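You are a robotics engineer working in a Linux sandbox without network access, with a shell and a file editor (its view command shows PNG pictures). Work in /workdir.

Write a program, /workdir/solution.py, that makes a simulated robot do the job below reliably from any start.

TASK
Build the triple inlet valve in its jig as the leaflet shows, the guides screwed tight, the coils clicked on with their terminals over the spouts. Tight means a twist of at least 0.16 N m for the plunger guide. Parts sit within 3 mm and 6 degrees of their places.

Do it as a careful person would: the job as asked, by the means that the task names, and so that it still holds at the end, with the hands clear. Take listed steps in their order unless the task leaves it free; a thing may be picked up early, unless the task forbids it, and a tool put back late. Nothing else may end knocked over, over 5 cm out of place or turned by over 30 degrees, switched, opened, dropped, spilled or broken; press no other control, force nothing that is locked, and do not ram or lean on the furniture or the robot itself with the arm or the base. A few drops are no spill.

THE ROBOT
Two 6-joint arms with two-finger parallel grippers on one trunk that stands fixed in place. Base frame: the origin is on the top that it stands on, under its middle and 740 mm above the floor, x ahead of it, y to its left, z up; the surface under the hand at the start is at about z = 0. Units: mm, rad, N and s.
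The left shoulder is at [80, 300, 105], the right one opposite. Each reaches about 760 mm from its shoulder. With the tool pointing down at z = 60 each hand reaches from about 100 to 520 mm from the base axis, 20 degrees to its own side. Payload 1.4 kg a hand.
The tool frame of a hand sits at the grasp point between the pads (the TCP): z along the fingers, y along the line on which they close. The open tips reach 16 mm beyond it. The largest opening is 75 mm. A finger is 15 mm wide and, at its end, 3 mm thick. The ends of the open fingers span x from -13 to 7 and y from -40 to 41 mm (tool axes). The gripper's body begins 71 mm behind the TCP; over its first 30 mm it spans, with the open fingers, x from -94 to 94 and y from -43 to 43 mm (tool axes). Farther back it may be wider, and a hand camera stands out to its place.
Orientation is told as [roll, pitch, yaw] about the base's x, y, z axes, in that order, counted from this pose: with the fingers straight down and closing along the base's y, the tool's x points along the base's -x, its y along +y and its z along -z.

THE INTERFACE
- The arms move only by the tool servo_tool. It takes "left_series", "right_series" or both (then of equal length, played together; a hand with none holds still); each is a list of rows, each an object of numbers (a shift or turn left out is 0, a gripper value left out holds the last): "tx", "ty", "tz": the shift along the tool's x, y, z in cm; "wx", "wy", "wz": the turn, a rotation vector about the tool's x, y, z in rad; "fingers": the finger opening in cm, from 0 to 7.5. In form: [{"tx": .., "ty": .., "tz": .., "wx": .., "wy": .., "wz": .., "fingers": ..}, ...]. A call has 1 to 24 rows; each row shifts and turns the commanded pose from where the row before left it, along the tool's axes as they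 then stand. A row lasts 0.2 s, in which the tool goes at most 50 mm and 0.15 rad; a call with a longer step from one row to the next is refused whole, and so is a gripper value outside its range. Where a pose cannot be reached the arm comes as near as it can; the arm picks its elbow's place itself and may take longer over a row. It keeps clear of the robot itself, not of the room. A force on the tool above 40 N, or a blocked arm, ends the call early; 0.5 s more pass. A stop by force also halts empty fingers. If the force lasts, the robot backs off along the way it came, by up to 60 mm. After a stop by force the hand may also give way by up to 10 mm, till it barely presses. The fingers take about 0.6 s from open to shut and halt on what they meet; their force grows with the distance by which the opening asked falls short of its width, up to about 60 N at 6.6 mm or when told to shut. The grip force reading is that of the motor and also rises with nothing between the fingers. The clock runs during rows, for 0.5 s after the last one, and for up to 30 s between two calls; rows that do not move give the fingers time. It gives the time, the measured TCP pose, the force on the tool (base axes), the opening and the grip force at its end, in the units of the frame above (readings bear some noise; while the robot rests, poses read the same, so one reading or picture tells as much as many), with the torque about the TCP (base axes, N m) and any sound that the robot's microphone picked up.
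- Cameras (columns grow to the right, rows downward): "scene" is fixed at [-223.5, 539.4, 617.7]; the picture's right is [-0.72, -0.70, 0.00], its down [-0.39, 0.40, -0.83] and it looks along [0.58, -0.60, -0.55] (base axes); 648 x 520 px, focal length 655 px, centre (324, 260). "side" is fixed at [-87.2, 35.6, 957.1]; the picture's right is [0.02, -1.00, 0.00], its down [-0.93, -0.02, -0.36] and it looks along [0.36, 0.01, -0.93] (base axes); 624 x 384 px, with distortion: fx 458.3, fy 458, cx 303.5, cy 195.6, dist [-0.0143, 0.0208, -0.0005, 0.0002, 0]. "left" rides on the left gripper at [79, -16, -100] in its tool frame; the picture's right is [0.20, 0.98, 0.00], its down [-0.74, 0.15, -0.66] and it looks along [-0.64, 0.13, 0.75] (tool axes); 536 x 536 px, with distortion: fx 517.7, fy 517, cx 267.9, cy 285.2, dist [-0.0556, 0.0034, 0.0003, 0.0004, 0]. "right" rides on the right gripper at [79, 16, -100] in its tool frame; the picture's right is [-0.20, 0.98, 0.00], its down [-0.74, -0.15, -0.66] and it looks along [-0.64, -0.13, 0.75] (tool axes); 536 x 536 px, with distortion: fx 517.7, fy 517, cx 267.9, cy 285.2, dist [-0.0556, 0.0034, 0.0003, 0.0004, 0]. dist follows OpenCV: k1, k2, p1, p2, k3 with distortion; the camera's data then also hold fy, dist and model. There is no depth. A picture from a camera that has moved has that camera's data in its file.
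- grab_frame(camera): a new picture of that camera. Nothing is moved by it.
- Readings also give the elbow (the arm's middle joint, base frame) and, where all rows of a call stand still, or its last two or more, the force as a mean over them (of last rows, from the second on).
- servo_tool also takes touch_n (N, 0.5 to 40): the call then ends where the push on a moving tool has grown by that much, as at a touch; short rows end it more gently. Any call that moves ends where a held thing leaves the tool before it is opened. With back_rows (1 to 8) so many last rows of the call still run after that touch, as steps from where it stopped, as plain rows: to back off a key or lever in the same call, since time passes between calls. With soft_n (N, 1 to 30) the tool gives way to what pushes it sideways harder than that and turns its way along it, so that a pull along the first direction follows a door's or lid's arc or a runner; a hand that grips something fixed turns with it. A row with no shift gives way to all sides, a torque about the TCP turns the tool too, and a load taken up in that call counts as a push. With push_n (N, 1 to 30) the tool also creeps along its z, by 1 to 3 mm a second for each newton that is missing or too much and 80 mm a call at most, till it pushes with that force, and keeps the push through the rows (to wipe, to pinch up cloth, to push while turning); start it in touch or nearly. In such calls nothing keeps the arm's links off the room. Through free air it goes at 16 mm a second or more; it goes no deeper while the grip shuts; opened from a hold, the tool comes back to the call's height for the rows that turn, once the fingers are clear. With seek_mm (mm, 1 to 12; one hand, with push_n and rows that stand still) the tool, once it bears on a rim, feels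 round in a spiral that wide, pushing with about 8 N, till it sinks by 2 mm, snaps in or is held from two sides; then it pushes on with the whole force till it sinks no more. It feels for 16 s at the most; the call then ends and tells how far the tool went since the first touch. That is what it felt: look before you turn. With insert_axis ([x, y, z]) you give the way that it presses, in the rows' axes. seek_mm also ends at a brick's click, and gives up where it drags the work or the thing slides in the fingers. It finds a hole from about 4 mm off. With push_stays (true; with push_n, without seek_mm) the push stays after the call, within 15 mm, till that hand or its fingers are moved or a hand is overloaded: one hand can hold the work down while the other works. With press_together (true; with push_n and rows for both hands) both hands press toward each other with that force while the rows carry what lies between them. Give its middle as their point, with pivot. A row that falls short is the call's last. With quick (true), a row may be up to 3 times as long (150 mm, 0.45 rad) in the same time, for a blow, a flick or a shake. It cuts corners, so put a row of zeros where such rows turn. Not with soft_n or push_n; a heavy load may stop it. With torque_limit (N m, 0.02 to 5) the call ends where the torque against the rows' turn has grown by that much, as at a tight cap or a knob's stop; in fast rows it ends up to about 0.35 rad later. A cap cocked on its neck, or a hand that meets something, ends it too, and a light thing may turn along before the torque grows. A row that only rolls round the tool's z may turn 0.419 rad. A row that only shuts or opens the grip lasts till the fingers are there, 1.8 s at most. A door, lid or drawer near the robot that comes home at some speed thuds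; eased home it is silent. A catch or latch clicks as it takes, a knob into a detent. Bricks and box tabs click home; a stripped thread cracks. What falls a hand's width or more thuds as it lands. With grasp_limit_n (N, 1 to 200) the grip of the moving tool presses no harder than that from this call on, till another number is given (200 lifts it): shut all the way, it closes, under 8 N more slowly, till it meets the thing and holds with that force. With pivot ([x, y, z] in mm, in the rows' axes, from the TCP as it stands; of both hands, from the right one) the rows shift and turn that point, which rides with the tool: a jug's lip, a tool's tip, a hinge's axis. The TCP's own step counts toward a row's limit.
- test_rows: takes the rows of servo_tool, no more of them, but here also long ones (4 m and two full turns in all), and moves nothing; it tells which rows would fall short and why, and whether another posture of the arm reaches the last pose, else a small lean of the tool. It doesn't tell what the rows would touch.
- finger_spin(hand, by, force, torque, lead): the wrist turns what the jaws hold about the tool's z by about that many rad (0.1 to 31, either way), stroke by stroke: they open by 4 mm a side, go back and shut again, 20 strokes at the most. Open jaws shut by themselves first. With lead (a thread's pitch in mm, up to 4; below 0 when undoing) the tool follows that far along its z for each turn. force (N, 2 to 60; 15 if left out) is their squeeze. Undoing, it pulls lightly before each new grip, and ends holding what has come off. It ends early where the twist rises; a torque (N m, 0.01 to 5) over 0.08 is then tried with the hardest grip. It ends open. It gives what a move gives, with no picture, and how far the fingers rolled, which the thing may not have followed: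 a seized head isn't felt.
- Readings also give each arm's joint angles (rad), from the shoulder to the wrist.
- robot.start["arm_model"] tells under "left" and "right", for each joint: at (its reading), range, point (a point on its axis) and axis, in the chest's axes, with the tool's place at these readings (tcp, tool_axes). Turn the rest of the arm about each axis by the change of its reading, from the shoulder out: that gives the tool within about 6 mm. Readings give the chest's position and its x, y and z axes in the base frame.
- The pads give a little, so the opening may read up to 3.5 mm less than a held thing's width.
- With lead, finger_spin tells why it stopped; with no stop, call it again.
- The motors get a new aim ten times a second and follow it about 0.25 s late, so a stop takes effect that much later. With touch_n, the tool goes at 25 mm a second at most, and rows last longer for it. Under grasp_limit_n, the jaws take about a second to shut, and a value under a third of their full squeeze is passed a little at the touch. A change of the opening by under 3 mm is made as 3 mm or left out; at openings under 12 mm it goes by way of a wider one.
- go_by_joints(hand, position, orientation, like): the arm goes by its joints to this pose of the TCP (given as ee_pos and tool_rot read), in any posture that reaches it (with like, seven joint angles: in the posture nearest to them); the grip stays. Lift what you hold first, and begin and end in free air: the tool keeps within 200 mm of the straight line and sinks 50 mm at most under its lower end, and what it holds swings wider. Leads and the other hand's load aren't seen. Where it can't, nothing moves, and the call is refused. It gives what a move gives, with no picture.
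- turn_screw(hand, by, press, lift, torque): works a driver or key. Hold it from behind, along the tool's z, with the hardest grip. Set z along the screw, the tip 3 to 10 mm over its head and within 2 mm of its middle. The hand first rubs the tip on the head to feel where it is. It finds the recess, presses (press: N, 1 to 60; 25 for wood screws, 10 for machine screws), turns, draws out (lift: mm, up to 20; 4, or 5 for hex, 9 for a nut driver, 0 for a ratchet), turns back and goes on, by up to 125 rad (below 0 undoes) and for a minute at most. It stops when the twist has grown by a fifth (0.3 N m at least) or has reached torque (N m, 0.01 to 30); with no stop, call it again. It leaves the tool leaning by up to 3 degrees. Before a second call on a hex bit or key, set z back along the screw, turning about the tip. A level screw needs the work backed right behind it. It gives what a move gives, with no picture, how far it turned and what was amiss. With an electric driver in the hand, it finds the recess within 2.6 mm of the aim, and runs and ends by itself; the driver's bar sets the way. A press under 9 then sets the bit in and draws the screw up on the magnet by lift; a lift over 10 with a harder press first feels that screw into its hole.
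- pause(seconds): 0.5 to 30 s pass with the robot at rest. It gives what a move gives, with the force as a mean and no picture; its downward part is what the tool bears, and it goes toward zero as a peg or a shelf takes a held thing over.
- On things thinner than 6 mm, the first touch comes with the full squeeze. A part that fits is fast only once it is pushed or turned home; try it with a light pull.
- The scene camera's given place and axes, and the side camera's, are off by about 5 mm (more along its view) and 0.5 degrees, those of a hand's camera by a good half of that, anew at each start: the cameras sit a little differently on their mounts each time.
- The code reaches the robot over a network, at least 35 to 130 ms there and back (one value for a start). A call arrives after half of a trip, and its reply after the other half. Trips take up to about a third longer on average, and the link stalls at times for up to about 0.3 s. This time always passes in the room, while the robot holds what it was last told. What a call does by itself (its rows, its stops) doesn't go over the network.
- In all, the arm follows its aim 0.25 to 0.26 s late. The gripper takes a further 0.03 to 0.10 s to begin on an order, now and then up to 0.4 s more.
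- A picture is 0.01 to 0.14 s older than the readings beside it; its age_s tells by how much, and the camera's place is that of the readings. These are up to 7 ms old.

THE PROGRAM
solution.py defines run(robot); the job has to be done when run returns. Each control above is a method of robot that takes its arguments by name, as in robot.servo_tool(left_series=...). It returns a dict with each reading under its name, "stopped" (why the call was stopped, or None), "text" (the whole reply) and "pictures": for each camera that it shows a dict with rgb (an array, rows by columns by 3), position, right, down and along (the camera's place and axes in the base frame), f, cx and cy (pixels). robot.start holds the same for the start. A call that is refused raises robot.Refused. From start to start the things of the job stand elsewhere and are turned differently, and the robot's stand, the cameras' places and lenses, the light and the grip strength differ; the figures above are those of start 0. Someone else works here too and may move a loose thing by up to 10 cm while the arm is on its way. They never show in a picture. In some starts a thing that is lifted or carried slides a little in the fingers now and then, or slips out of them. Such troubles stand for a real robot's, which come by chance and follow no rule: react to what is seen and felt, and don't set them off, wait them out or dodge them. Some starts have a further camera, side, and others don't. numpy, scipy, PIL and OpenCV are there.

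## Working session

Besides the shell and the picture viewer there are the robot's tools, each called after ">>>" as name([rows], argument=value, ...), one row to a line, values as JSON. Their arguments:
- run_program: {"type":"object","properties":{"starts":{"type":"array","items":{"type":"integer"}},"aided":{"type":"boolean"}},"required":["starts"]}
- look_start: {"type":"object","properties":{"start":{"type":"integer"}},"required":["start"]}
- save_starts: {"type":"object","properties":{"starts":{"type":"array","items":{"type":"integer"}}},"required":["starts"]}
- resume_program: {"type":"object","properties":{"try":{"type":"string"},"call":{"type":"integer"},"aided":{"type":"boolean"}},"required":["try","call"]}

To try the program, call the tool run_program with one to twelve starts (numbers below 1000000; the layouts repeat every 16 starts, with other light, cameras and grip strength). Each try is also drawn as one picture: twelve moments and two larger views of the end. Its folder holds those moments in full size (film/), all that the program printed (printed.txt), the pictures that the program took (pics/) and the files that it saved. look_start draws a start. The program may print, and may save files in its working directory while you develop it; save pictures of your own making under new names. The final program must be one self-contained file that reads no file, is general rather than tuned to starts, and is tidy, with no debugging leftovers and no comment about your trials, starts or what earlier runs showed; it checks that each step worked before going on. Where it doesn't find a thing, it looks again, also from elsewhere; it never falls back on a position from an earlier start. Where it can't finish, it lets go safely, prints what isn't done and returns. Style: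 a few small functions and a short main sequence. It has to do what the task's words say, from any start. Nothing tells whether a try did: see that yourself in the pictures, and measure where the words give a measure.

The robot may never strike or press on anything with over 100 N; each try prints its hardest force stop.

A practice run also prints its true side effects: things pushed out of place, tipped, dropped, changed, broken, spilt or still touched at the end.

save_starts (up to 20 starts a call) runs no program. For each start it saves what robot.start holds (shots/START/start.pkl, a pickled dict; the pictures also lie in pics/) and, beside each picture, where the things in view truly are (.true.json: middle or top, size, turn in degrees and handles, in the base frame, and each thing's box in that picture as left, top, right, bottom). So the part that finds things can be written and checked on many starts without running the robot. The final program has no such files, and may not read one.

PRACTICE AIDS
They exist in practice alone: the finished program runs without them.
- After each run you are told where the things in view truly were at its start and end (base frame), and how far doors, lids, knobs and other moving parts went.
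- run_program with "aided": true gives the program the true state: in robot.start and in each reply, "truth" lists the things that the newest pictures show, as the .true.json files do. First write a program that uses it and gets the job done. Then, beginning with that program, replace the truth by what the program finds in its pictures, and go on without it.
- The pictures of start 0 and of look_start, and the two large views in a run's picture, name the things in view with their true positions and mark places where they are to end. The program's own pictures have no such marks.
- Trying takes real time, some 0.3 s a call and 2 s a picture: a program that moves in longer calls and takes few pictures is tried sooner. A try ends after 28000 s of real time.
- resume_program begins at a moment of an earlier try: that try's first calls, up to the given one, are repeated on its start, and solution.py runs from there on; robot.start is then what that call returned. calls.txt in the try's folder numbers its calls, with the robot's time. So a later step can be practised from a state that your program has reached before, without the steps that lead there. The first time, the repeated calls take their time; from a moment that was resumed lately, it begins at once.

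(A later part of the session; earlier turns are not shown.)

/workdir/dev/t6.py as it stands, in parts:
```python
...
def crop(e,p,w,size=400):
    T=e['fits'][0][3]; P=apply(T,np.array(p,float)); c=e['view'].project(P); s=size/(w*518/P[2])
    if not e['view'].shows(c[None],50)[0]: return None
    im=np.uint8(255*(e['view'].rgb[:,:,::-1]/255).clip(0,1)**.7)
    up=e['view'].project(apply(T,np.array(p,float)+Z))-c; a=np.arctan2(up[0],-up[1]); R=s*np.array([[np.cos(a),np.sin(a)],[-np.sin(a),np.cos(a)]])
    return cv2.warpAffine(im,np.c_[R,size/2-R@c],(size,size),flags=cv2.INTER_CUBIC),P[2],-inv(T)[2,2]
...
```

```bash
cd /workdir && sed -n 60,200p src/a_geom.py; cat src/b_solid.py src/c_view.py src/e_chain.py src/i_survey.py
```

```text
def inv(T):
    return pose(T[:3, :3].T, -T[:3, :3].T @ T[:3, 3])


def apply(T, points):
    points = np.asarray(points, float)
    return points @ np.swapaxes(T[..., :3, :3], -1, -2) + (T[..., None, :3, 3] if points.ndim > 1 else T[..., :3, 3])


def step(six):
    """The pose of a shift and a rotation vector."""
    return shift(*six[:3]) @ turn(six[3:])


def as_step(T):
    return np.r_[T[:3, 3], Rotation.from_matrix(T[:3, :3]).as_rotvec()]


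def norm(v):
    return np.linalg.norm(v, axis=-1)


def unit(v):
    return v / (norm(v)[..., None] + 1e-12)


def best(costs):
    return np.unravel_index(np.argmin(costs), costs.shape)


def yaw_of(T):
    return np.arctan2(T[1, 0], T[0, 0])


def level(T):
    """The pose that stands flat on the table under T."""
    return shift(*T[:2, 3]) @ turn(Z * yaw_of(T))


def first(items):
    return items[0]


def spread(*sigmas):
    """Covariance of a pose from three sigmas in mm and three in degrees."""
    return np.diag(np.square(np.r_[sigmas[:3], np.radians(sigmas[3:])]))


def adjoint(T):
    """Carries a small step from the frame T into its parent frame."""
    R = T[:3, :3]
    return np.block([[R, np.cross(T[:3, 3], R.T).T], [np.zeros((3, 3)), R]])



# ---------------------------------------------------------------- solids

def along_line(a, b, gap):
    n = max(1, int(norm(b - a) / gap + 0.51))
    return a + np.outer((np.arange(n) + 0.5) / n, b - a), np.tile(unit(b - a), (n, 1))


class Block:
    """The convex hull of some corners; `lines` lists the pairs of them whose edges show."""

    def __init__(self, corners, lines=None):
        self.corners = np.array(corners, float)
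        hull = ConvexHull(self.corners)
        self.planes = hull.equations
        self.lines = lines if lines is not None else [
            sorted(set(hull.simplices[i]) & set(hull.simplices[j])) for i, near in enumerate(hull.neighbors)
            for j in near if i < j and self.planes[i, :3] @ self.planes[j, :3] < 0.99]

    def edges(self, eye, gap):
        return [along_line(self.corners[a], self.corners[b], gap) for a, b in sorted(self.lines)]

    def hides(self, points, rays):
        depth = points @ self.planes[:, :3].T + self.planes[:, 3] + 0.1
        rate = rays @ self.planes[:, :3].T + 1e-9
        cut = -depth / rate
        enter = np.where(rate < 0, cut, 0).max(1).clip(0)
        return enter < np.where(rate > 0, cut, 1e3).min(1)


class Lathe:
    """A turned solid from its (radius, height) outline; `rings` lists the corners that show."""

    def __init__(self, outline, rings=None):
        self.outline = np.array(outline, float)
        self.rings = [i for i in (range(len(outline)) if rings is None else rings) if outline[i][0] > 0]
        radius, (low, high) = self.outline[:, 0].max(), np.sort(self.outline[:, 1])[[0, -1]]
        self.corners = np.array([(r * np.cos(a), r * np.sin(a), z)
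                                 for a in np.arange(10) * np.pi / 5 for r, z in outline if r > 0])
        self.middle, self.size = Z * (low + high) / 2, np.hypot(radius, (high - low) / 2)
        self.origin = np.array([-radius - 1, low - 1])
        cut = np.zeros((int((high - low + 2) * 10), int((radius + 1) * 20)), np.uint8)
        for side in (1, -1):
            cv2.fillPoly(cut, [np.int32((self.outline * (side, 1) - self.origin) * 10 + 0.5)], 1)
        self.cut = cv2.erode(cut, np.ones((5, 5), np.uint8))

    def edges(self, eye, gap):
        found = []
        for r, z in self.outline[self.rings]:
            a = np.linspace(0, 2 * np.pi, max(8, int(6.283 * r / gap)), endpoint=False)
            found.append((np.c_[r * np.cos(a), r * np.sin(a), 0 * a + z], np.c_[-np.sin(a), np.cos(a), 0 * a]))
        for (r, z), (r2, z2) in zip(self.outline, self.outline[1:]):
            cosine = (r + (r - r2) / (z2 - z) * (z - eye[2])) / np.hypot(*eye[:2]) if z2 > z + 1 else 2
            for a in np.arctan2(eye[1], eye[0]) + np.arccos(cosine) * np.array([1, -1]) if abs(cosine) < 1 else ():
                out = np.array([np.cos(a), np.sin(a), 0])
                found.append(along_line(r * out + z * Z, r2 * out + z2 * Z, gap))
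        return found

    def hides(self, points, rays):
        ahead = np.sum((self.middle - points) * rays, 1)
        near = (norm(points + ahead[:, None] * rays - self.middle) < self.size) & (ahead > -self.size)
        hidden = np.zeros(len(points), bool)
        if near.any():
            t = np.linspace((ahead[near] - self.size).clip(0.2), ahead[near] + self.size, 40, axis=1)
            P = points[near, None] + t[..., None] * rays[near, None]
            cell = np.float32((np.dstack([np.hypot(P[..., 0], P[..., 1]), P[..., 2]]) - self.origin) * 10)
            hidden[near] = cv2.remap(self.cut, cell, None, cv2.INTER_NEAREST).any(1)
        return hidden


def box(xs, ys, zs):
    return Block(list(itertools.product(xs, ys, zs)))


def rod(radius, low, high, rings=None):
    return Lathe([(0, low), (radius, low), (radius, high), (0, high)], rings)


def model(*solids):
    """A model is a list of (solid, pose)."""
    return [(solid, np.eye(4)) for solid in solids]


def placed(T, parts):
    return [(solid, T @ at) for solid, at in parts]


def visible_edges(parts, eye, gap, screens=()):
    """Points on the edges of a model that are seen from `eye`, and the edges' directions there."""
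    points, ways = [], []
    for solid, at in parts:
        for P, way in solid.edges(apply(np.linalg.inv(at), eye), gap):
            points.append(apply(at, P))
            ways.append(way @ at[:3, :3].T)
    points, ways = np.vstack(points), np.vstack(ways)
    shown = np.arange(len(points))
    for solid, at in [*parts, *screens]:
        back = np.linalg.inv(at)
        P = apply(back, points[shown])
        shown = shown[~solid.hides(P, unit(apply(back, eye) - P))]
    return points, ways, shown


# ---------------------------------------------------------------- pictures and model fitting

class View:
    """A picture without its distortion, and its camera's pose."""

    def __init__(self, picture):
        self.K = np.array([[picture["f"], 0, picture["cx"]],
                           [0, picture.get("fy", picture["f"]), picture["cy"]], [0, 0, 1.0]])
        self.rgb = cv2.undistort(np.float32(picture["rgb"]), self.K, np.array(picture.get("dist", np.zeros(5))))
        axes = np.c_[picture["right"], picture["down"], picture["along"]]
        self.pose = pose(Rotation.from_matrix(axes).as_matrix(), picture["position"])
        smooth = cv2.GaussianBlur(self.rgb, (0, 0), 0.7)
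        light = cv2.GaussianBlur(self.rgb.mean(2), (0, 0), 2.5)[..., None] + 40
        self.slopes = [cv2.Sobel(smooth, cv2.CV_32F, *d, scale=1 / 8) / light for d in ((1, 0), (0, 1))]
        self.screened = np.zeros(self.rgb.shape[:2], np.uint8)

    def maps(self):
        """For twelve directions, how near each pixel is to an edge across them; with a wide empty border."""
        (gx, gy), maps = self.slopes, []
        for a in np.arange(12) * np.pi / 12:
            g = np.sum((gx * np.cos(a) + gy * np.sin(a)) ** 2 - 3 * (gy * np.cos(a) - gx * np.sin(a)) ** 2, 2).clip(0)
            g = cv2.dilate(np.float32(g / (g + 0.04 ** 2) * (self.screened == 0)), np.ones((3, 3)))
            maps.append(np.pad(np.uint8(255 * cv2.GaussianBlur(g, (0, 0), 1.3)), 300))
        return maps

    def project(self, points):
        """Pixels of points in the camera's frame."""
        return (points / points[..., 2:].clip(1))[..., :2] * np.diag(self.K)[:2] + self.K[:2, 2]

    def shows(self, pixels, margin=4):
        size = np.array(self.rgb.shape[1::-1])
        column, row = np.int32(pixels.clip(0, size - 1)).T
        return ((pixels > margin) & (pixels < size - margin)).all(-1) & (self.screened[row, column] == 0).T

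    def contrast(self, pixels, normals):
        """How much of an edge lies at the pixels, across the normals."""
        gx, gy = (cv2.remap(g, np.float32(pixels), None, cv2.INTER_LINEAR) for g in self.slopes)
        nx, ny = normals[:, 0, None, None], normals[:, 1, None, None]
        return np.sqrt(np.sum((gx * nx + gy * ny) ** 2 - (gy * nx - gx * ny) ** 2, 2).clip(0))

    def edge_peaks(self, pixels, normals, reach):
        """Offsets and strengths (0 to 1) of the edges met along each normal."""
        offsets = np.arange(-reach - 1, reach + 2.0)
        g = self.contrast(pixels[:, None] + offsets[:, None] * normals[:, None], normals)
        before, here, after = g[:, :-2], g[:, 1:-1], g[:, 2:]
        peak = (here > before) & (here >= after)
        fine = np.where(peak, (before - after) / (2 * (before + after - 2 * here) - 1e-9), 0)
        return offsets[1:-1] + fine, peak * here ** 2 / (here ** 2 + 0.04 ** 2)

    def outline(self, parts, T, screens=(), gap=5.0):
        """Edge points of a model at T (camera frame): points, pixels, normals, d(offset)/d(step)."""
        eye = inv(T)[:3, 3]
        points, ways, shown = visible_edges(parts, eye, gap * np.linalg.norm(eye) / self.K[0, 0],
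                                            placed(inv(T), screens))
        shown = shown[self.shows(self.project(apply(T, points[shown])))]
        return (points[shown], *self.linearise(points[shown], ways[shown], T))

    def linearise(self, points, ways, T):
        P = apply(T, points)
        pixels = self.project(P)
        way = unit(self.project(P + 0.01 * ways @ T[:3, :3].T) - pixels)
        normals = way[:, ::-1] * (1, -1)
        pull = np.c_[normals, -np.sum(normals * P[:, :2], 1) / P[:, 2]] * self.K[0, 0] / P[:, 2:] @ T[:3, :3]
        return pixels, normals, np.c_[pull, np.cross(points, pull)]


def match(offsets, strengths, expected, width):
    """For each edge point the offset that it is drawn to, and how strongly."""
    w = strengths * np.exp(-0.5 * ((offsets - expected[:, None]) / width) ** 2)
    total = w.sum(1)
    return np.sum(w * offsets, 1) / (total + 1e-9), total / (total + 0.3)


def refine(view, parts, start, prior, cov, screens=(), widths=(4, 2, 1, 1)):
    """Fits a model's pose (camera frame) to the edges. Returns pose, covariance and score."""
    T, known = start, np.linalg.inv(cov)
    info, score = known, 0.0
    for width in widths:
        _, pixels, normals, J = view.outline(parts, T, screens)
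        if len(pixels) < 12:
            return T, cov, 0.0
        offsets, strengths = view.edge_peaks(pixels, normals, int(3 * width + 2))
        off, delta = as_step(inv(prior) @ T), np.zeros(6)
        for _ in range(8):
            target, weight = match(offsets, strengths, J @ delta, width)
            A = J.T * weight / (2.0 * width) ** 2
            info = A @ J + known
            delta = np.linalg.solve(info, A @ target - known @ off)
        T = T @ step(delta)
        score = np.mean((strengths * np.exp(-0.5 * (offsets - (J @ delta)[:, None]) ** 2)).max(1))
    return T, np.linalg.inv(info), score


def slide(view, parts, T, reach, screens=()):
    """Slides a model's outline over the picture by up to `reach` pixels. Returns score and pose."""
    _, pixels, normals, _ = view.outline(parts, T, screens, gap=8.0)
    if len(pixels) < 12:
        return 0.0, T
    bins = np.round(np.arctan2(normals[:, 1], normals[:, 0]) * 12 / np.pi).astype(int) % 12
    reach = int(min(reach, 280))
    votes = np.zeros((reach + 1, reach + 1), np.int32)
    for b, (u, v) in zip(bins, np.int32(pixels + 300.5)):
        votes += view.maps[b][v - reach:v + reach + 1:2, u - reach:u + reach + 1:2]
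    dv, du = 2 * np.array(np.unravel_index(votes.argmax(), votes.shape)) - reach
    centre = pixels.mean(0)
    rays = unit(np.c_[[centre, centre + (du, dv)], [1, 1]] @ np.linalg.inv(view.K).T)
    return votes.max() / len(pixels), turn(np.cross(*rays)) @ T

# ---------------------------------------------------------------- arm geometry

class Chain:
    """An arm's links. Angles: swing, shoulder, elbow and wrist pitch (downward), wrist tilt, roll."""
    AXES = np.array([Z, Y, Y, Y, Z, X])

    def __init__(self, start, hand):
        told, used = start["arm_model"][hand], [0, 1, 3, 4, 5, 6]
        chest = pose(np.transpose(start["chest axes"]), start["chest position"])
        points, axes = apply(chest, told["point"])[used], np.array(told["axis"])[used] @ chest[:3, :3].T
        tool = chest @ pose(Rotation.from_matrix(np.transpose(told["tool_axes"])).as_matrix(), told["tcp"])
        wrist = points[5] + axes[5] * (axes[5] @ (points[4] - points[5]))
        self.base = np.r_[points[0, :2], points[1, 2]]
        self.lengths = np.r_[0, norm(np.diff([self.base, *points[1:4], wrist], axis=0)), 0]
        self.tool = pose(np.c_[-Z, Y, X]) @ shift(*-apply(inv(tool), wrist))
        q = self.solve(tool)
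        senses = np.sign(np.sum(self.joints(q)[1] * axes, 1))[:, None]
        self.low, self.high = np.sort(q[:, None] + senses * (told["range"] - np.c_[told["at"]])[used]).T

    def frames(self, q):
        """The frames of the six links and of the tool, for an array of postures."""
        found = [shift(*self.base)]
        for length, axis, angles in zip(self.lengths, self.AXES, np.moveaxis(q, -1, 0)):
            found.append(found[-1] @ shift(length) @ turns(axis, angles))
        return found[1:] + [found[-1] @ self.tool]

    def joints(self, q):
        """A point on each joint's axis, and its direction."""
        links = np.array(self.frames(q)[:6])
        return links[:, :3, 3], np.einsum("jab,jb->ja", links[:, :3, :3], self.AXES)

    def jacobian(self, q):
        """The tool's step, in its own frame, for a turn of each joint."""
        tool, (points, axes) = self.frames(q)[-1], self.joints(q)
        return np.c_[np.cross(axes, tool[:3, 3] - points) @ tool[:3, :3], axes @ tool[:3, :3]].T

    def solve(self, tools):
        """The postures that give these tool poses; an elbow angle of 0 means out of reach."""
        flange = tools @ inv(self.tool)
        x, y, z = np.moveaxis(flange[..., :3, 3] - self.base, -1, 0)
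        _, offset, upper, fore, hand, _ = self.lengths
        swing = np.arctan2(y, x)
        R = turns(Z, -swing) @ flange
        pitch = np.arctan2(-R[..., 2, 0], R[..., 0, 0])
        out, down = np.hypot(x, y) - offset - hand * np.cos(pitch), -z - hand * np.sin(pitch)
        elbow = np.arccos(np.clip((out ** 2 + down ** 2 - upper ** 2 - fore ** 2) / (2 * upper * fore), -1, 1))
        shoulder = np.arctan2(down, out) - np.arctan2(fore * np.sin(elbow), upper + fore * np.cos(elbow))
        return np.stack([swing, shoulder, elbow, pitch - shoulder - elbow, np.arcsin(R[..., 1, 0].clip(-1, 1)),
                         np.arctan2(-R[..., 1, 2], R[..., 1, 1])], -1)

    def leeway(self, q):
        """How far the postures are from the joints' limits, a straight elbow and a wrist over the base."""
        _, offset, upper, fore, hand, _ = self.lengths
        out = offset + np.cos(np.cumsum(q[..., 1:4], -1)) @ (upper, fore, hand)
        return np.min([(q - self.low).min(-1), (self.high - q).min(-1), q[..., 2] / 2 - 0.15, out / 300 - 0.25], 0)


# ---------------------------------------------------------------- finding things by colour

TABLE = np.stack(np.meshgrid(np.arange(-75, 690, 3.0), np.arange(-690, 690, 3.0), [12.0], indexing="ij"), -1)[:, :, 0]
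RIM = turns(Z, np.arange(8) * np.pi / 4)[:, :3, 0]
BLOBS = {BODY: ("pale", 22, 0.33), DIAPHRAGM: ("blue", 6, 0.2), COIL: ("red", 9, 0.08), GUIDE: ("dark", 10, 0.38),
         PLUNGER: ("other", 4, 0.11)}


@functools.lru_cache(maxsize=1)
def colours(view):
    """Masks of a picture by colour, judged against the green of the table."""
    logs = np.log(cv2.GaussianBlur(view.rgb, (0, 0), 0.8) + 8)
    tint = logs[..., 1:2] - logs[..., ::2]
    greenish = (tint > (0.15, 0.03)).all(-1)
    tint -= np.median(tint[greenish], 0) if greenish.mean() > 0.02 else (0.28, 0.15)
    table = norm(tint) < 0.14
    light = logs.mean(-1) - np.median(logs[table] if table.any() else logs)
    red, blue = -tint[..., 0], -tint[..., 1]
    plain = ~table & (red < 0.55) & (abs(blue) < 0.35)
    return dict(table=table, other=~table, light=light > 0, pale=plain & (light > -0.05), dark=plain & (light < -0.3),
                blue=(blue > 0.35) & (red < 0.1), red=(red > 0.7) & (blue > -0.5), yellow=(blue < -0.5) & (red < 0.7))


def covered(view, groups):
    """The mask of what lies behind the convex hulls of these groups of spheres."""
    mask = np.zeros_like(view.screened)
    for spheres in groups:
        spheres = moved(inv(view.pose), spheres)
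        ahead, behind = spheres[spheres[:, 2] > 20], spheres[spheres[:, 2] <= 20, None]
        cuts = ahead + (behind - ahead) * (ahead[:, 2:3] - 20) / (ahead - behind)[..., 2:3]
        spheres = np.vstack([ahead, cuts.reshape(-1, 4)])[:, None]
        if len(spheres):
            pixels = view.project((spheres[..., :3] + spheres[..., 3:] * RIM).reshape(-1, 3))
            cv2.fillConvexPoly(mask, cv2.convexHull(np.int32(pixels)), 1)
    return mask


def hull(T, corners, pad):
    return np.c_[apply(T, corners), np.full(len(corners), pad)]


def robot_hulls(cell, viewer=None):
    """Groups of spheres that take in the robot; of the viewing arm's hand only the fingers."""
    groups, fingers = [POLE[:3], POLE[3:]], []
    for arm in cell.arms:
        foot = hull(shift(*arm.chain.base[:2]), list(itertools.product((-36, 36), (-100, 100), (0,))), 0)
        groups += [foot, *link_spheres(arm.frames(arm.q))[:2 if arm is viewer else 5]]
        if arm is viewer:
            fingers = [hull(arm.tool @ at, solid.corners, 1.5) for solid, at in fingers_model(arm.opening)]
        else:
            groups.append(moved(arm.tool, hand_spheres(arm, arm.opening)))
    return [spheres + (0, 0, 0, 14) for spheres in groups] + fingers


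def fixed_views(cell):
    """New pictures from the fixed cameras, with the robot screened off."""
    views = [View(cell.robot.grab_frame(camera=name)["pictures"][name])
             for name in ("scene", "side") if name in cell.robot.start["pictures"]]
    for view in views:
        view.screened = covered(view, robot_hulls(cell))
    return views


def sample(view, mask, points):
    """A mask's values where these points of the room lie in the picture."""
    pixels = view.project(apply(inv(view.pose), points.reshape(-1, points.shape[-2], 3)))
    return cv2.remap(np.float32(mask), np.float32(pixels), None, cv2.INTER_LINEAR).reshape(points.shape[:-1])


def locate(views, marks, xs, ys):
    """How well marks (colour, weight, points) suit one camera's pictures at best, and at which pose on the table."""
    places = np.array([shift(x, y) for x in np.arange(*xs, 8) for y in np.arange(*ys, 8)])
    places = places[:, None] @ turns(Z, np.radians(np.arange(-18, 19, 3)))
    masks = [{name: mask & (view.screened == 0) for name, mask in colours(view).items()} for view in views]
    score = 0
    for colour, weight, points in marks:
        mask = np.any([found[colour] for found in masks], 0)
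        score += weight * np.array([sample(views[0], mask, apply(row, points)).mean(-1) for row in places])
    return score.max(), level(places[score > score.max() - 0.03].mean(0))


def edge_marks(kind, margin):
    """Marks just inside the edges of a thing's first block, and just outside, where the table shows."""
    corners = kind.parts[0][0].corners
    points = np.vstack([edge[0] for edge in kind.parts[0][0].edges(None, kind.size / 4)])
    away = margin * (points - corners.mean(0)) / np.ptp(corners, axis=0) * (2, 2, 0)
    return [("table", -2, points - away), ("table", 1, points + away)]


def blobs(cell, view, kinds, pad):
    """Kinds and places of the colour blobs that stand on the table and are none of the known things."""
    def behind(things):
        return covered(view, [hull(t.world, t.kind.corners, pad * (1 + (t.kind is LEAFLET))) for t in things]) > 0

    free = (view.screened == 0) & ~behind(t for t in cell.things if t.kind is not RACK)
    masks, found, rack = colours(view), [], behind(cell.all(RACK))
    masks = dict(masks, dark=masks["dark"] & ~rack, other=masks["other"] & (~rack | masks["light"]))

    def share(mask, sigma):
        return cv2.GaussianBlur(sample(view, mask & free, TABLE), (0, 0), sigma / 3)

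    on_table = share(masks["table"], 45) > 0.5 * share(free, 45)
    on_table[[0, -1]] = False
    for kind in kinds:
        colour, sigma, least = BLOBS[kind]
        mass = share(masks[colour], sigma)
        peaks = (mass == cv2.dilate(mass, np.ones((sigma + 7,) * 2))) & (mass > least) & on_table
        found += [(kind, place * (1, 1, 0)) for place in TABLE[peaks]]
    return found
```

>>> run_program(starts=[704,705,707,708,709,711,712,713,714,715,717,718])

```text
start 704: the program ran to its end; ended at 1707 s after 970 calls; force stops 0; side effects: none; picture: runs/061_start704/film.png
truly, at the start (base frame, mm): valve body middle [411.0, 148.0, 17.0], turned 88.0 degrees; diaphragm middle [306.0, 261.0, 10.0], turned 57.0 degrees; diaphragm middle [341.0, 316.0, 10.0], turned 179.0 degrees; diaphragm middle [85.0, -32.0, 10.0], turned 27.0 degrees; plunger guide middle [2.0, -111.0, 14.0], turned 14.0 degrees; coil middle [375.0, -294.0, 12.0], turned 89.0 degrees; plunger guide middle [343.0, 16.0, 14.0], turned -43.0 degrees; coil middle [105.0, -134.0, 12.0], turned -143.0 degrees; plunger guide middle [148.0, -72.0, 14.0], turned -95.0 degrees; coil middle [253.0, -328.0, 12.0], turned 144.0 degrees; leaflet middle [601.0, -79.0, 133.0], turned -91.0 degrees
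truly, at the end (base frame, mm): valve body middle [253.0, -49.0, 25.0], turned -90.0 degrees; diaphragm middle [254.0, -104.0, 44.0], turned 20.0 degrees; diaphragm middle [254.0, -49.0, 44.0], turned -154.0 degrees; diaphragm middle [255.0, 6.0, 44.0], turned 51.0 degrees; plunger guide middle [255.0, -49.0, 60.0], turned -118.0 degrees; coil middle [248.0, 6.0, 71.0], turned -91.0 degrees; plunger guide middle [255.0, 6.0, 60.0], turned 157.0 degrees; coil middle [248.0, -104.0, 71.0], turned -90.0 degrees; plunger guide middle [254.0, -104.0, 60.0], turned -93.0 degrees; coil middle [248.0, -49.0, 71.0], turned -90.0 degrees

start 705: the program ran to its end; ended at 1545 s after 846 calls; force stops 0; side effects: none; picture: runs/061_start705/film.png
truly, at the start (base frame, mm): valve body middle [213.0, 341.0, 17.0], turned 176.0 degrees; diaphragm middle [160.0, 54.0, 10.0], turned 157.0 degrees; diaphragm middle [161.0, 191.0, 10.0], turned 148.0 degrees; plunger middle [265.0, -115.0, 20.0], turned -90.0 degrees; diaphragm middle [346.0, 209.0, 10.0], turned 108.0 degrees; plunger guide middle [253.0, -305.0, 14.0], turned 159.0 degrees; coil middle [424.0, -236.0, 12.0], turned 140.0 degrees; plunger guide middle [358.0, -185.0, 14.0], turned -86.0 degrees; coil middle [380.0, -74.0, 12.0], turned -40.0 degrees; plunger guide middle [409.0, 20.0, 14.0], turned 10.0 degrees; coil middle [58.0, -123.0, 12.0], turned 149.0 degrees; leaflet middle [569.0, 158.0, 133.0], turned -82.0 degrees
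truly, at the end (base frame, mm): valve body middle [253.0, 50.0, 25.0], turned -91.0 degrees; diaphragm middle [254.0, -5.0, 44.0], turned 140.0 degrees; diaphragm middle [256.0, 105.0, 44.0], turned 133.0 degrees; diaphragm middle [255.0, 49.0, 44.0], turned 76.0 degrees; plunger guide middle [255.0, 105.0, 60.0], turned 160.0 degrees; coil middle [249.0, 105.0, 71.0], turned -90.0 degrees; plunger guide middle [255.0, 50.0, 60.0], turned -59.0 degrees; coil middle [248.0, 50.0, 71.0], turned -90.0 degrees; plunger guide middle [254.0, -5.0, 60.0], turned 115.0 degrees; coil middle [248.0, -5.0, 71.0], turned -91.0 degrees

start 707: the program ran to its end; ended at 1570 s after 869 calls; force stops 0; side effects: none; picture: runs/061_start707/film.png
truly, at the start (base frame, mm): valve body middle [213.0, 322.0, 17.0], turned -136.0 degrees; diaphragm middle [413.0, 40.0, 10.0], turned 57.0 degrees; plunger middle [275.0, -265.0, 20.0], turned -90.0 degrees; diaphragm middle [429.0, -25.0, 10.0], turned 20.0 degrees; plunger middle [315.0, -265.0, 20.0], turned -90.0 degrees; diaphragm middle [344.0, 202.0, 10.0], turned -14.0 degrees; plunger middle [355.0, -265.0, 20.0], turned -90.0 degrees; plunger guide middle [184.0, -193.0, 14.0], turned -146.0 degrees; coil middle [258.0, -346.0, 12.0], turned -125.0 degrees; plunger guide middle [210.0, 14.0, 14.0], turned -159.0 degrees; coil middle [476.0, -351.0, 12.0], turned -16.0 degrees; plunger guide middle [443.0, -500.0, 14.0], turned 111.0 degrees; coil middle [422.0, -102.0, 12.0], turned -100.0 degrees; leaflet middle [623.0, -166.0, 133.0], turned -86.0 degrees
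truly, at the end (base frame, mm): valve body middle [304.0, -100.0, 25.0], turned -90.0 degrees; diaphragm middle [304.0, -155.0, 44.0], turned -67.0 degrees; diaphragm middle [305.0, -100.0, 44.0], turned -68.0 degrees; diaphragm middle [306.0, -45.0, 44.0], turned -61.0 degrees; plunger guide middle [305.0, -155.0, 60.0], turned -127.0 degrees; coil middle [298.0, -155.0, 71.0], turned -91.0 degrees; plunger guide middle [305.0, -100.0, 60.0], turned -48.0 degrees; coil middle [298.0, -100.0, 71.0], turned -91.0 degrees; plunger guide middle [305.0, -45.0, 60.0], turned -68.0 degrees; coil middle [299.0, -45.0, 71.0], turned -91.0 degrees

start 708: the program ran to its end; ended at 1749 s after 935 calls; force stops 0; side effects: none; picture: runs/061_start708/film.png
truly, at the start (base frame, mm): valve body middle [197.0, -95.0, 17.0], turned -167.0 degrees; diaphragm middle [82.0, -109.0, 10.0], turned -164.0 degrees; plunger middle [275.0, -365.0, 20.0], turned -90.0 degrees; diaphragm middle [310.0, 134.0, 10.0], turned 68.0 degrees; plunger middle [315.0, -365.0, 20.0], turned -90.0 degrees; diaphragm middle [413.0, -216.0, 10.0], turned -114.0 degrees; plunger middle [355.0, -365.0, 20.0], turned -90.0 degrees; plunger guide middle [447.0, -366.0, 14.0], turned 171.0 degrees; coil middle [279.0, -478.0, 12.0], turned 12.0 degrees; plunger guide middle [230.0, -205.0, 14.0], turned -48.0 degrees; coil middle [159.0, -319.0, 12.0], turned -66.0 degrees; plunger guide middle [45.0, -463.0, 14.0], turned -61.0 degrees; coil middle [396.0, -425.0, 12.0], turned -111.0 degrees; leaflet middle [612.0, -110.0, 133.0], turned -97.0 degrees
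truly, at the end (base frame, mm): valve body middle [304.0, -200.0, 25.0], turned -90.0 degrees; diaphragm middle [305.0, -255.0, 44.0], turned 129.0 degrees; diaphragm middle [305.0, -145.0, 44.0], turned 49.0 degrees; diaphragm middle [305.0, -200.0, 44.0], turned -111.0 degrees; plunger guide middle [306.0, -200.0, 60.0], turned 131.0 degrees; coil middle [299.0, -255.0, 71.0], turned -90.0 degrees; plunger guide middle [306.0, -255.0, 60.0], turned 11.0 degrees; coil middle [299.0, -145.0, 71.0], turned -89.0 degrees; plunger guide middle [306.0, -145.0, 60.0], turned -157.0 degrees; coil middle [299.0, -200.0, 71.0], turned -90.0 degrees

start 709: the program ran to its end; ended at 1607 s after 820 calls; force stops 1, the hardest at 40 N; side effects: none; picture: runs/061_start709/film.png
truly, at the start (base frame, mm): valve body middle [423.0, 234.0, 17.0], turned -145.0 degrees; diaphragm middle [140.0, 196.0, 10.0], turned 114.0 degrees; plunger middle [275.0, -115.0, 20.0], turned -90.0 degrees; diaphragm middle [266.0, 225.0, 10.0], turned 45.0 degrees; plunger middle [315.0, -115.0, 20.0], turned -90.0 degrees; diaphragm middle [368.0, 396.0, 10.0], turned -127.0 degrees; plunger middle [355.0, -115.0, 20.0], turned -90.0 degrees; plunger guide middle [345.0, -216.0, 14.0], turned -11.0 degrees; coil middle [130.0, 65.0, 12.0], turned -154.0 degrees; plunger guide middle [191.0, 41.0, 14.0], turned 87.0 degrees; coil middle [410.0, 30.0, 12.0], turned -83.0 degrees; plunger guide middle [460.0, -105.0, 14.0], turned -85.0 degrees; coil middle [132.0, -88.0, 12.0], turned 79.0 degrees; leaflet middle [632.0, 80.0, 133.0], turned -92.0 degrees
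truly, at the end (base frame, mm): valve body middle [304.0, 50.0, 25.0], turned -91.0 degrees; diaphragm middle [304.0, 50.0, 44.0], turned 20.0 degrees; diaphragm middle [305.0, 105.0, 44.0], turned 38.0 degrees; diaphragm middle [304.0, -5.0, 44.0], turned 170.0 degrees; plunger guide middle [305.0, 50.0, 60.0], turned -33.0 degrees; coil middle [298.0, 50.0, 71.0], turned -91.0 degrees; plunger guide middle [305.0, -5.0, 60.0], turned -156.0 degrees; coil middle [298.0, -5.0, 71.0], turned -91.0 degrees; plunger guide middle [306.0, 105.0, 60.0], turned 102.0 degrees; coil middle [299.0, 105.0, 71.0], turned -91.0 degrees

start 711: the program ran to its end; ended at 1628 s after 832 calls; force stops 0; side effects: none; picture: runs/061_start711/film.png
truly, at the start (base frame, mm): valve body middle [209.0, 179.0, 17.0], turned -105.0 degrees; diaphragm middle [493.0, 252.0, 10.0], turned -149.0 degrees; diaphragm middle [447.0, 153.0, 10.0], turned 141.0 degrees; diaphragm middle [341.0, 178.0, 10.0], turned -47.0 degrees; plunger guide middle [132.0, -25.0, 14.0], turned 172.0 degrees; coil middle [377.0, -322.0, 12.0], turned 66.0 degrees; plunger guide middle [224.0, -336.0, 14.0], turned -132.0 degrees; coil middle [444.0, -324.0, 12.0], turned -1.0 degrees; plunger guide middle [177.0, -91.0, 14.0], turned 110.0 degrees; coil middle [464.0, -118.0, 12.0], turned -16.0 degrees; leaflet middle [635.0, -176.0, 133.0], turned -93.0 degrees
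truly, at the end (base frame, mm): valve body middle [303.0, -49.0, 25.0], turned -90.0 degrees; diaphragm middle [305.0, 6.0, 44.0], turned 174.0 degrees; diaphragm middle [305.0, -49.0, 44.0], turned 95.0 degrees; diaphragm middle [304.0, -104.0, 44.0], turned -80.0 degrees; plunger guide middle [305.0, 6.0, 60.0], turned 56.0 degrees; coil middle [298.0, -49.0, 71.0], turned -90.0 degrees; plunger guide middle [304.0, -49.0, 60.0], turned -69.0 degrees; coil middle [298.0, -104.0, 71.0], turned -90.0 degrees; plunger guide middle [304.0, -104.0, 60.0], turned -130.0 degrees; coil middle [298.0, 6.0, 71.0], turned -90.0 degrees

start 712: the program ran to its end; ended at 1847 s after 1105 calls; force stops 0; side effects: none; picture: runs/061_start712/film.png
truly, at the start (base frame, mm): valve body middle [30.0, 473.0, 17.0], turned 152.0 degrees; diaphragm middle [316.0, 237.0, 10.0], turned 172.0 degrees; diaphragm middle [5.0, 228.0, 10.0], turned 106.0 degrees; diaphragm middle [302.0, 300.0, 10.0], turned 43.0 degrees; plunger guide middle [457.0, -153.0, 14.0], turned -46.0 degrees; coil middle [113.0, -3.0, 12.0], turned -141.0 degrees; plunger guide middle [370.0, -190.0, 14.0], turned -49.0 degrees; coil middle [321.0, -31.0, 12.0], turned -39.0 degrees; plunger guide middle [134.0, -115.0, 14.0], turned -140.0 degrees; coil middle [316.0, 150.0, 12.0], turned 24.0 degrees; leaflet middle [466.0, 283.0, 133.0], turned -91.0 degrees
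truly, at the end (base frame, mm): valve body middle [204.0, 200.0, 25.0], turned -90.0 degrees; diaphragm middle [205.0, 201.0, 44.0], turned -142.0 degrees; diaphragm middle [206.0, 255.0, 44.0], turned 21.0 degrees; diaphragm middle [205.0, 146.0, 44.0], turned 68.0 degrees; plunger guide middle [205.0, 145.0, 60.0], turned -158.0 degrees; coil middle [199.0, 255.0, 71.0], turned -90.0 degrees; plunger guide middle [206.0, 255.0, 60.0], turned -10.0 degrees; coil middle [199.0, 200.0, 71.0], turned -90.0 degrees; plunger guide middle [206.0, 200.0, 60.0], turned -1.0 degrees; coil middle [199.0, 145.0, 71.0], turned -90.0 degrees; leaflet middle [466.0, 283.0, 133.0], turned -91.0 degrees

start 713: the program ran to its end; ended at 1608 s after 840 calls; force stops 0; side effects: none; picture: runs/061_start713/film.png
truly, at the start (base frame, mm): valve body middle [456.0, 186.0, 17.0], turned -20.0 degrees; diaphragm middle [199.0, 27.0, 10.0], turned -116.0 degrees; plunger middle [275.0, -165.0, 20.0], turned -90.0 degrees; diaphragm middle [383.0, -58.0, 10.0], turned 122.0 degrees; plunger middle [315.0, -165.0, 20.0], turned -90.0 degrees; diaphragm middle [418.0, 9.0, 10.0], turned -103.0 degrees; plunger guide middle [262.0, -380.0, 14.0], turned -96.0 degrees; coil middle [76.0, -64.0, 12.0], turned -6.0 degrees; plunger guide middle [439.0, -102.0, 14.0], turned -127.0 degrees; coil middle [179.0, -197.0, 12.0], turned 88.0 degrees; plunger guide middle [377.0, -281.0, 14.0], turned 129.0 degrees; coil middle [465.0, -164.0, 12.0], turned 1.0 degrees; leaflet middle [646.0, -111.0, 133.0], turned -97.0 degrees
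truly, at the end (base frame, mm): valve body middle [303.0, 0.0, 25.0], turned -90.0 degrees; diaphragm middle [304.0, -54.0, 44.0], turned -133.0 degrees; diaphragm middle [305.0, 55.0, 44.0], turned 166.0 degrees; diaphragm middle [305.0, 0.0, 44.0], turned -111.0 degrees; plunger guide middle [304.0, -55.0, 60.0], turned -158.0 degrees; coil middle [298.0, 56.0, 71.0], turned -91.0 degrees; plunger guide middle [305.0, 0.0, 60.0], turned 120.0 degrees; coil middle [298.0, 0.0, 71.0], turned -90.0 degrees; plunger guide middle [305.0, 55.0, 60.0], turned -40.0 degrees; coil middle [298.0, -55.0, 71.0], turned -90.0 degrees

start 714: the program ran to its end; ended at 1720 s after 893 calls; force stops 0; side effects: none; picture: runs/061_start714/film.png
truly, at the start (base frame, mm): valve body middle [175.0, 102.0, 17.0], turned -165.0 degrees; diaphragm middle [176.0, -20.0, 10.0], turned 155.0 degrees; plunger middle [275.0, -265.0, 20.0], turned -90.0 degrees; diaphragm middle [227.0, 203.0, 10.0], turned -49.0 degrees; plunger middle [315.0, -265.0, 20.0], turned -90.0 degrees; diaphragm middle [365.0, 42.0, 10.0], turned 91.0 degrees; plunger middle [355.0, -265.0, 20.0], turned -90.0 degrees; plunger guide middle [441.0, -12.0, 14.0], turned 8.0 degrees; coil middle [397.0, -195.0, 12.0], turned 155.0 degrees; plunger guide middle [242.0, -143.0, 17.0], turned -48.0 degrees; coil middle [394.0, -361.0, 12.0], turned -23.0 degrees; plunger guide middle [177.0, -356.0, 14.0], turned 25.0 degrees; coil middle [251.0, -493.0, 12.0], turned -70.0 degrees; leaflet middle [661.0, -29.0, 133.0], turned -87.0 degrees
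truly, at the end (base frame, mm): valve body middle [303.0, -100.0, 25.0], turned -91.0 degrees; diaphragm middle [305.0, -45.0, 44.0], turned 121.0 degrees; diaphragm middle [304.0, -154.0, 44.0], turned 158.0 degrees; diaphragm middle [304.0, -100.0, 44.0], turned 96.0 degrees; plunger guide middle [305.0, -100.0, 60.0], turned 180.0 degrees; coil middle [298.0, -155.0, 71.0], turned -91.0 degrees; plunger guide middle [305.0, -45.0, 60.0], turned 167.0 degrees; coil middle [299.0, -45.0, 71.0], turned -90.0 degrees; plunger guide middle [304.0, -155.0, 60.0], turned 171.0 degrees; coil middle [298.0, -100.0, 71.0], turned -91.0 degrees

start 715: the program ran to its end; ended at 1632 s after 862 calls; force stops 0; side effects: none; picture: runs/061_start715/film.png
truly, at the start (base frame, mm): valve body middle [213.0, 186.0, 17.0], turned 142.0 degrees; diaphragm middle [249.0, 53.0, 10.0], turned 89.0 degrees; plunger middle [275.0, -265.0, 20.0], turned -90.0 degrees; diaphragm middle [192.0, 37.0, 10.0], turned -105.0 degrees; plunger middle [315.0, -265.0, 20.0], turned -90.0 degrees; diaphragm middle [374.0, 88.0, 10.0], turned 124.0 degrees; plunger middle [355.0, -265.0, 20.0], turned -90.0 degrees; plunger guide middle [253.0, -459.0, 14.0], turned 14.0 degrees; coil middle [424.0, -542.0, 12.0], turned 26.0 degrees; plunger guide middle [389.0, -58.0, 14.0], turned -171.0 degrees; coil middle [503.0, -325.0, 12.0], turned -110.0 degrees; plunger guide middle [449.0, -175.0, 14.0], turned -96.0 degrees; coil middle [342.0, -383.0, 12.0], turned -3.0 degrees; leaflet middle [642.0, 5.0, 133.0], turned -86.0 degrees
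truly, at the end (base frame, mm): valve body middle [303.0, -100.0, 25.0], turned -90.0 degrees; diaphragm middle [304.0, -46.0, 44.0], turned 97.0 degrees; diaphragm middle [304.0, -100.0, 44.0], turned -139.0 degrees; diaphragm middle [305.0, -155.0, 44.0], turned 157.0 degrees; plunger guide middle [304.0, -45.0, 60.0], turned 45.0 degrees; coil middle [298.0, -155.0, 71.0], turned -90.0 degrees; plunger guide middle [304.0, -155.0, 60.0], turned -81.0 degrees; coil middle [298.0, -46.0, 71.0], turned -90.0 degrees; plunger guide middle [304.0, -100.0, 60.0], turned 144.0 degrees; coil middle [298.0, -100.0, 71.0], turned -90.0 degrees

start 717: the program ran to its end; ended at 1601 s after 839 calls; force stops 0; side effects: none; picture: runs/061_start717/film.png
truly, at the start (base frame, mm): valve body middle [164.0, -84.0, 17.0], turned 139.0 degrees; diaphragm middle [306.0, 86.0, 10.0], turned -129.0 degrees; diaphragm middle [379.0, 308.0, 10.0], turned -48.0 degrees; diaphragm middle [459.0, -143.0, 10.0], turned 169.0 degrees; plunger guide middle [575.0, -315.0, 14.0], turned -26.0 degrees; coil middle [458.0, -309.0, 12.0], turned 98.0 degrees; plunger guide middle [381.0, -69.0, 14.0], turned 156.0 degrees; coil middle [279.0, -284.0, 12.0], turned -90.0 degrees; plunger guide middle [307.0, -435.0, 14.0], turned 156.0 degrees; coil middle [453.0, -189.0, 12.0], turned -91.0 degrees; leaflet middle [618.0, -20.0, 133.0], turned -94.0 degrees
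truly, at the end (base frame, mm): valve body middle [303.0, -50.0, 25.0], turned -91.0 degrees; diaphragm middle [305.0, -50.0, 44.0], turned 159.0 degrees; diaphragm middle [304.0, -104.0, 44.0], turned -111.0 degrees; diaphragm middle [306.0, 5.0, 44.0], turned 173.0 degrees; plunger guide middle [305.0, 5.0, 60.0], turned -61.0 degrees; coil middle [298.0, -50.0, 71.0], turned -91.0 degrees; plunger guide middle [304.0, -105.0, 60.0], turned -10.0 degrees; coil middle [298.0, -105.0, 71.0], turned -91.0 degrees; plunger guide middle [305.0, -50.0, 60.0], turned 110.0 degrees; coil middle [299.0, 5.0, 71.0], turned -90.0 degrees

start 718: the program ran to its end; ended at 1638 s after 896 calls; force stops 0; side effects: none; picture: runs/061_start718/film.png
truly, at the start (base frame, mm): valve body middle [188.0, 391.0, 17.0], turned 11.0 degrees; diaphragm middle [375.0, 394.0, 10.0], turned -174.0 degrees; plunger middle [275.0, 35.0, 20.0], turned -90.0 degrees; diaphragm middle [222.0, 554.0, 10.0], turned 121.0 degrees; plunger middle [315.0, 35.0, 20.0], turned -90.0 degrees; diaphragm middle [316.0, 553.0, 10.0], turned 73.0 degrees; plunger middle [355.0, 35.0, 20.0], turned -90.0 degrees; plunger guide middle [81.0, 95.0, 14.0], turned 116.0 degrees; coil middle [200.0, 124.0, 12.0], turned -126.0 degrees; plunger guide middle [178.0, -16.0, 14.0], turned 154.0 degrees; coil middle [456.0, -55.0, 12.0], turned -175.0 degrees; plunger guide middle [98.0, -29.0, 14.0], turned -41.0 degrees; coil middle [320.0, -142.0, 12.0], turned 77.0 degrees; leaflet middle [554.0, 214.0, 133.0], turned -91.0 degrees
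truly, at the end (base frame, mm): valve body middle [304.0, 201.0, 25.0], turned -90.0 degrees; diaphragm middle [305.0, 201.0, 44.0], turned 152.0 degrees; diaphragm middle [305.0, 146.0, 44.0], turned 39.0 degrees; diaphragm middle [305.0, 256.0, 44.0], turned 14.0 degrees; plunger guide middle [305.0, 201.0, 60.0], turned 143.0 degrees; coil middle [298.0, 201.0, 71.0], turned -90.0 degrees; plunger guide middle [305.0, 146.0, 60.0], turned 118.0 degrees; coil middle [298.0, 146.0, 71.0], turned -90.0 degrees; plunger guide middle [305.0, 256.0, 60.0], turned -132.0 degrees; coil middle [299.0, 256.0, 71.0], turned -90.0 degrees; leaflet middle [554.0, 214.0, 133.0], turned -91.0 degrees
```

```bash
cd /workdir; cp solution.py /tmp/solution_061.py; for d in runs/061_*; do echo "$d $(cat $d/printed.txt | head -c 200)"; done
```

```text
runs/061_start704 
runs/061_start705 
runs/061_start707 
runs/061_start708 
runs/061_start709 
runs/061_start711 
runs/061_start712 
runs/061_start713 
runs/061_start714 
runs/061_start715 
runs/061_start717 
runs/061_start718 
```

```bash
cd /workdir && ls runs/061_start709 runs/061_start709/film | head -40; awk '{ $1="";$2="";$3=""; print}' runs/061_*/calls.txt | sort | uniq -c | sort -rn | head; python3 - <<'EOF'
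import glob
from PIL import Image, ImageDraw
ds=sorted(glob.glob('/workdir/runs/061_*'))
M=Image.new('RGB',(4*400,3*330))
for i,d in enumerate(ds):
    im=Image.open(d+'/film.png').crop((110,640,540,1000)).resize((400,330)); ImageDraw.Draw(im).text((4,4),d[-3:],fill='white'); M.paste(im,(i%4*400,i//4*330))
M.save('/workdir/dev/m.png')
EOF
ls runs/061_start709/pics | tail -5; ls runs/061_start709/pics | wc -l
```

```text
runs/061_start709:
calls.txt
film
film.png
pics
printed.txt
solution.py

runs/061_start709/film:
00_0s.png
01_30s.png
02_90s.png
03_141s.png
04_237s.png
05_368s.png
06_561s.png
07_733s.png
08_907s.png
09_1065s.png
10_1317s.png
11_1607s.png
   7435    servo_tool
   2645    grab_frame
    627    test_rows
865_left.png
870_left.json
870_left.png
878_left.json
878_left.png
432
```

View /workdir/dev/m.png

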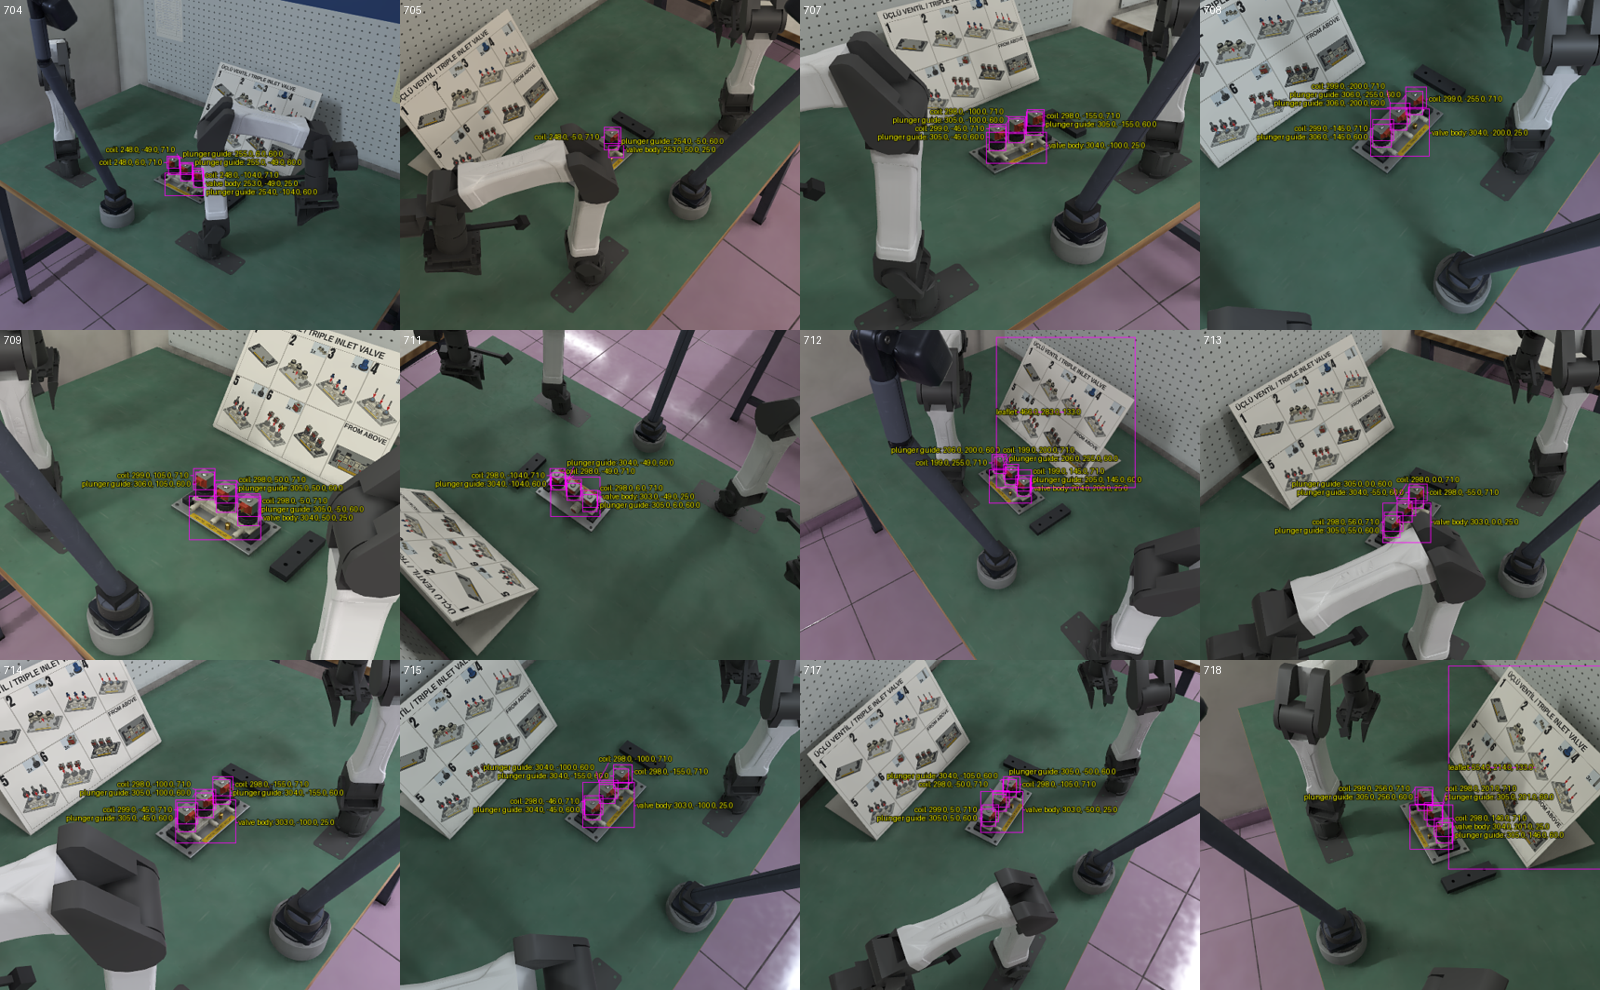

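```bash
cd /workdir && cmp solution.py runs/061_start709/solution.py && echo same; wc -l solution.py
```

```text
same
1955 solution.py
```

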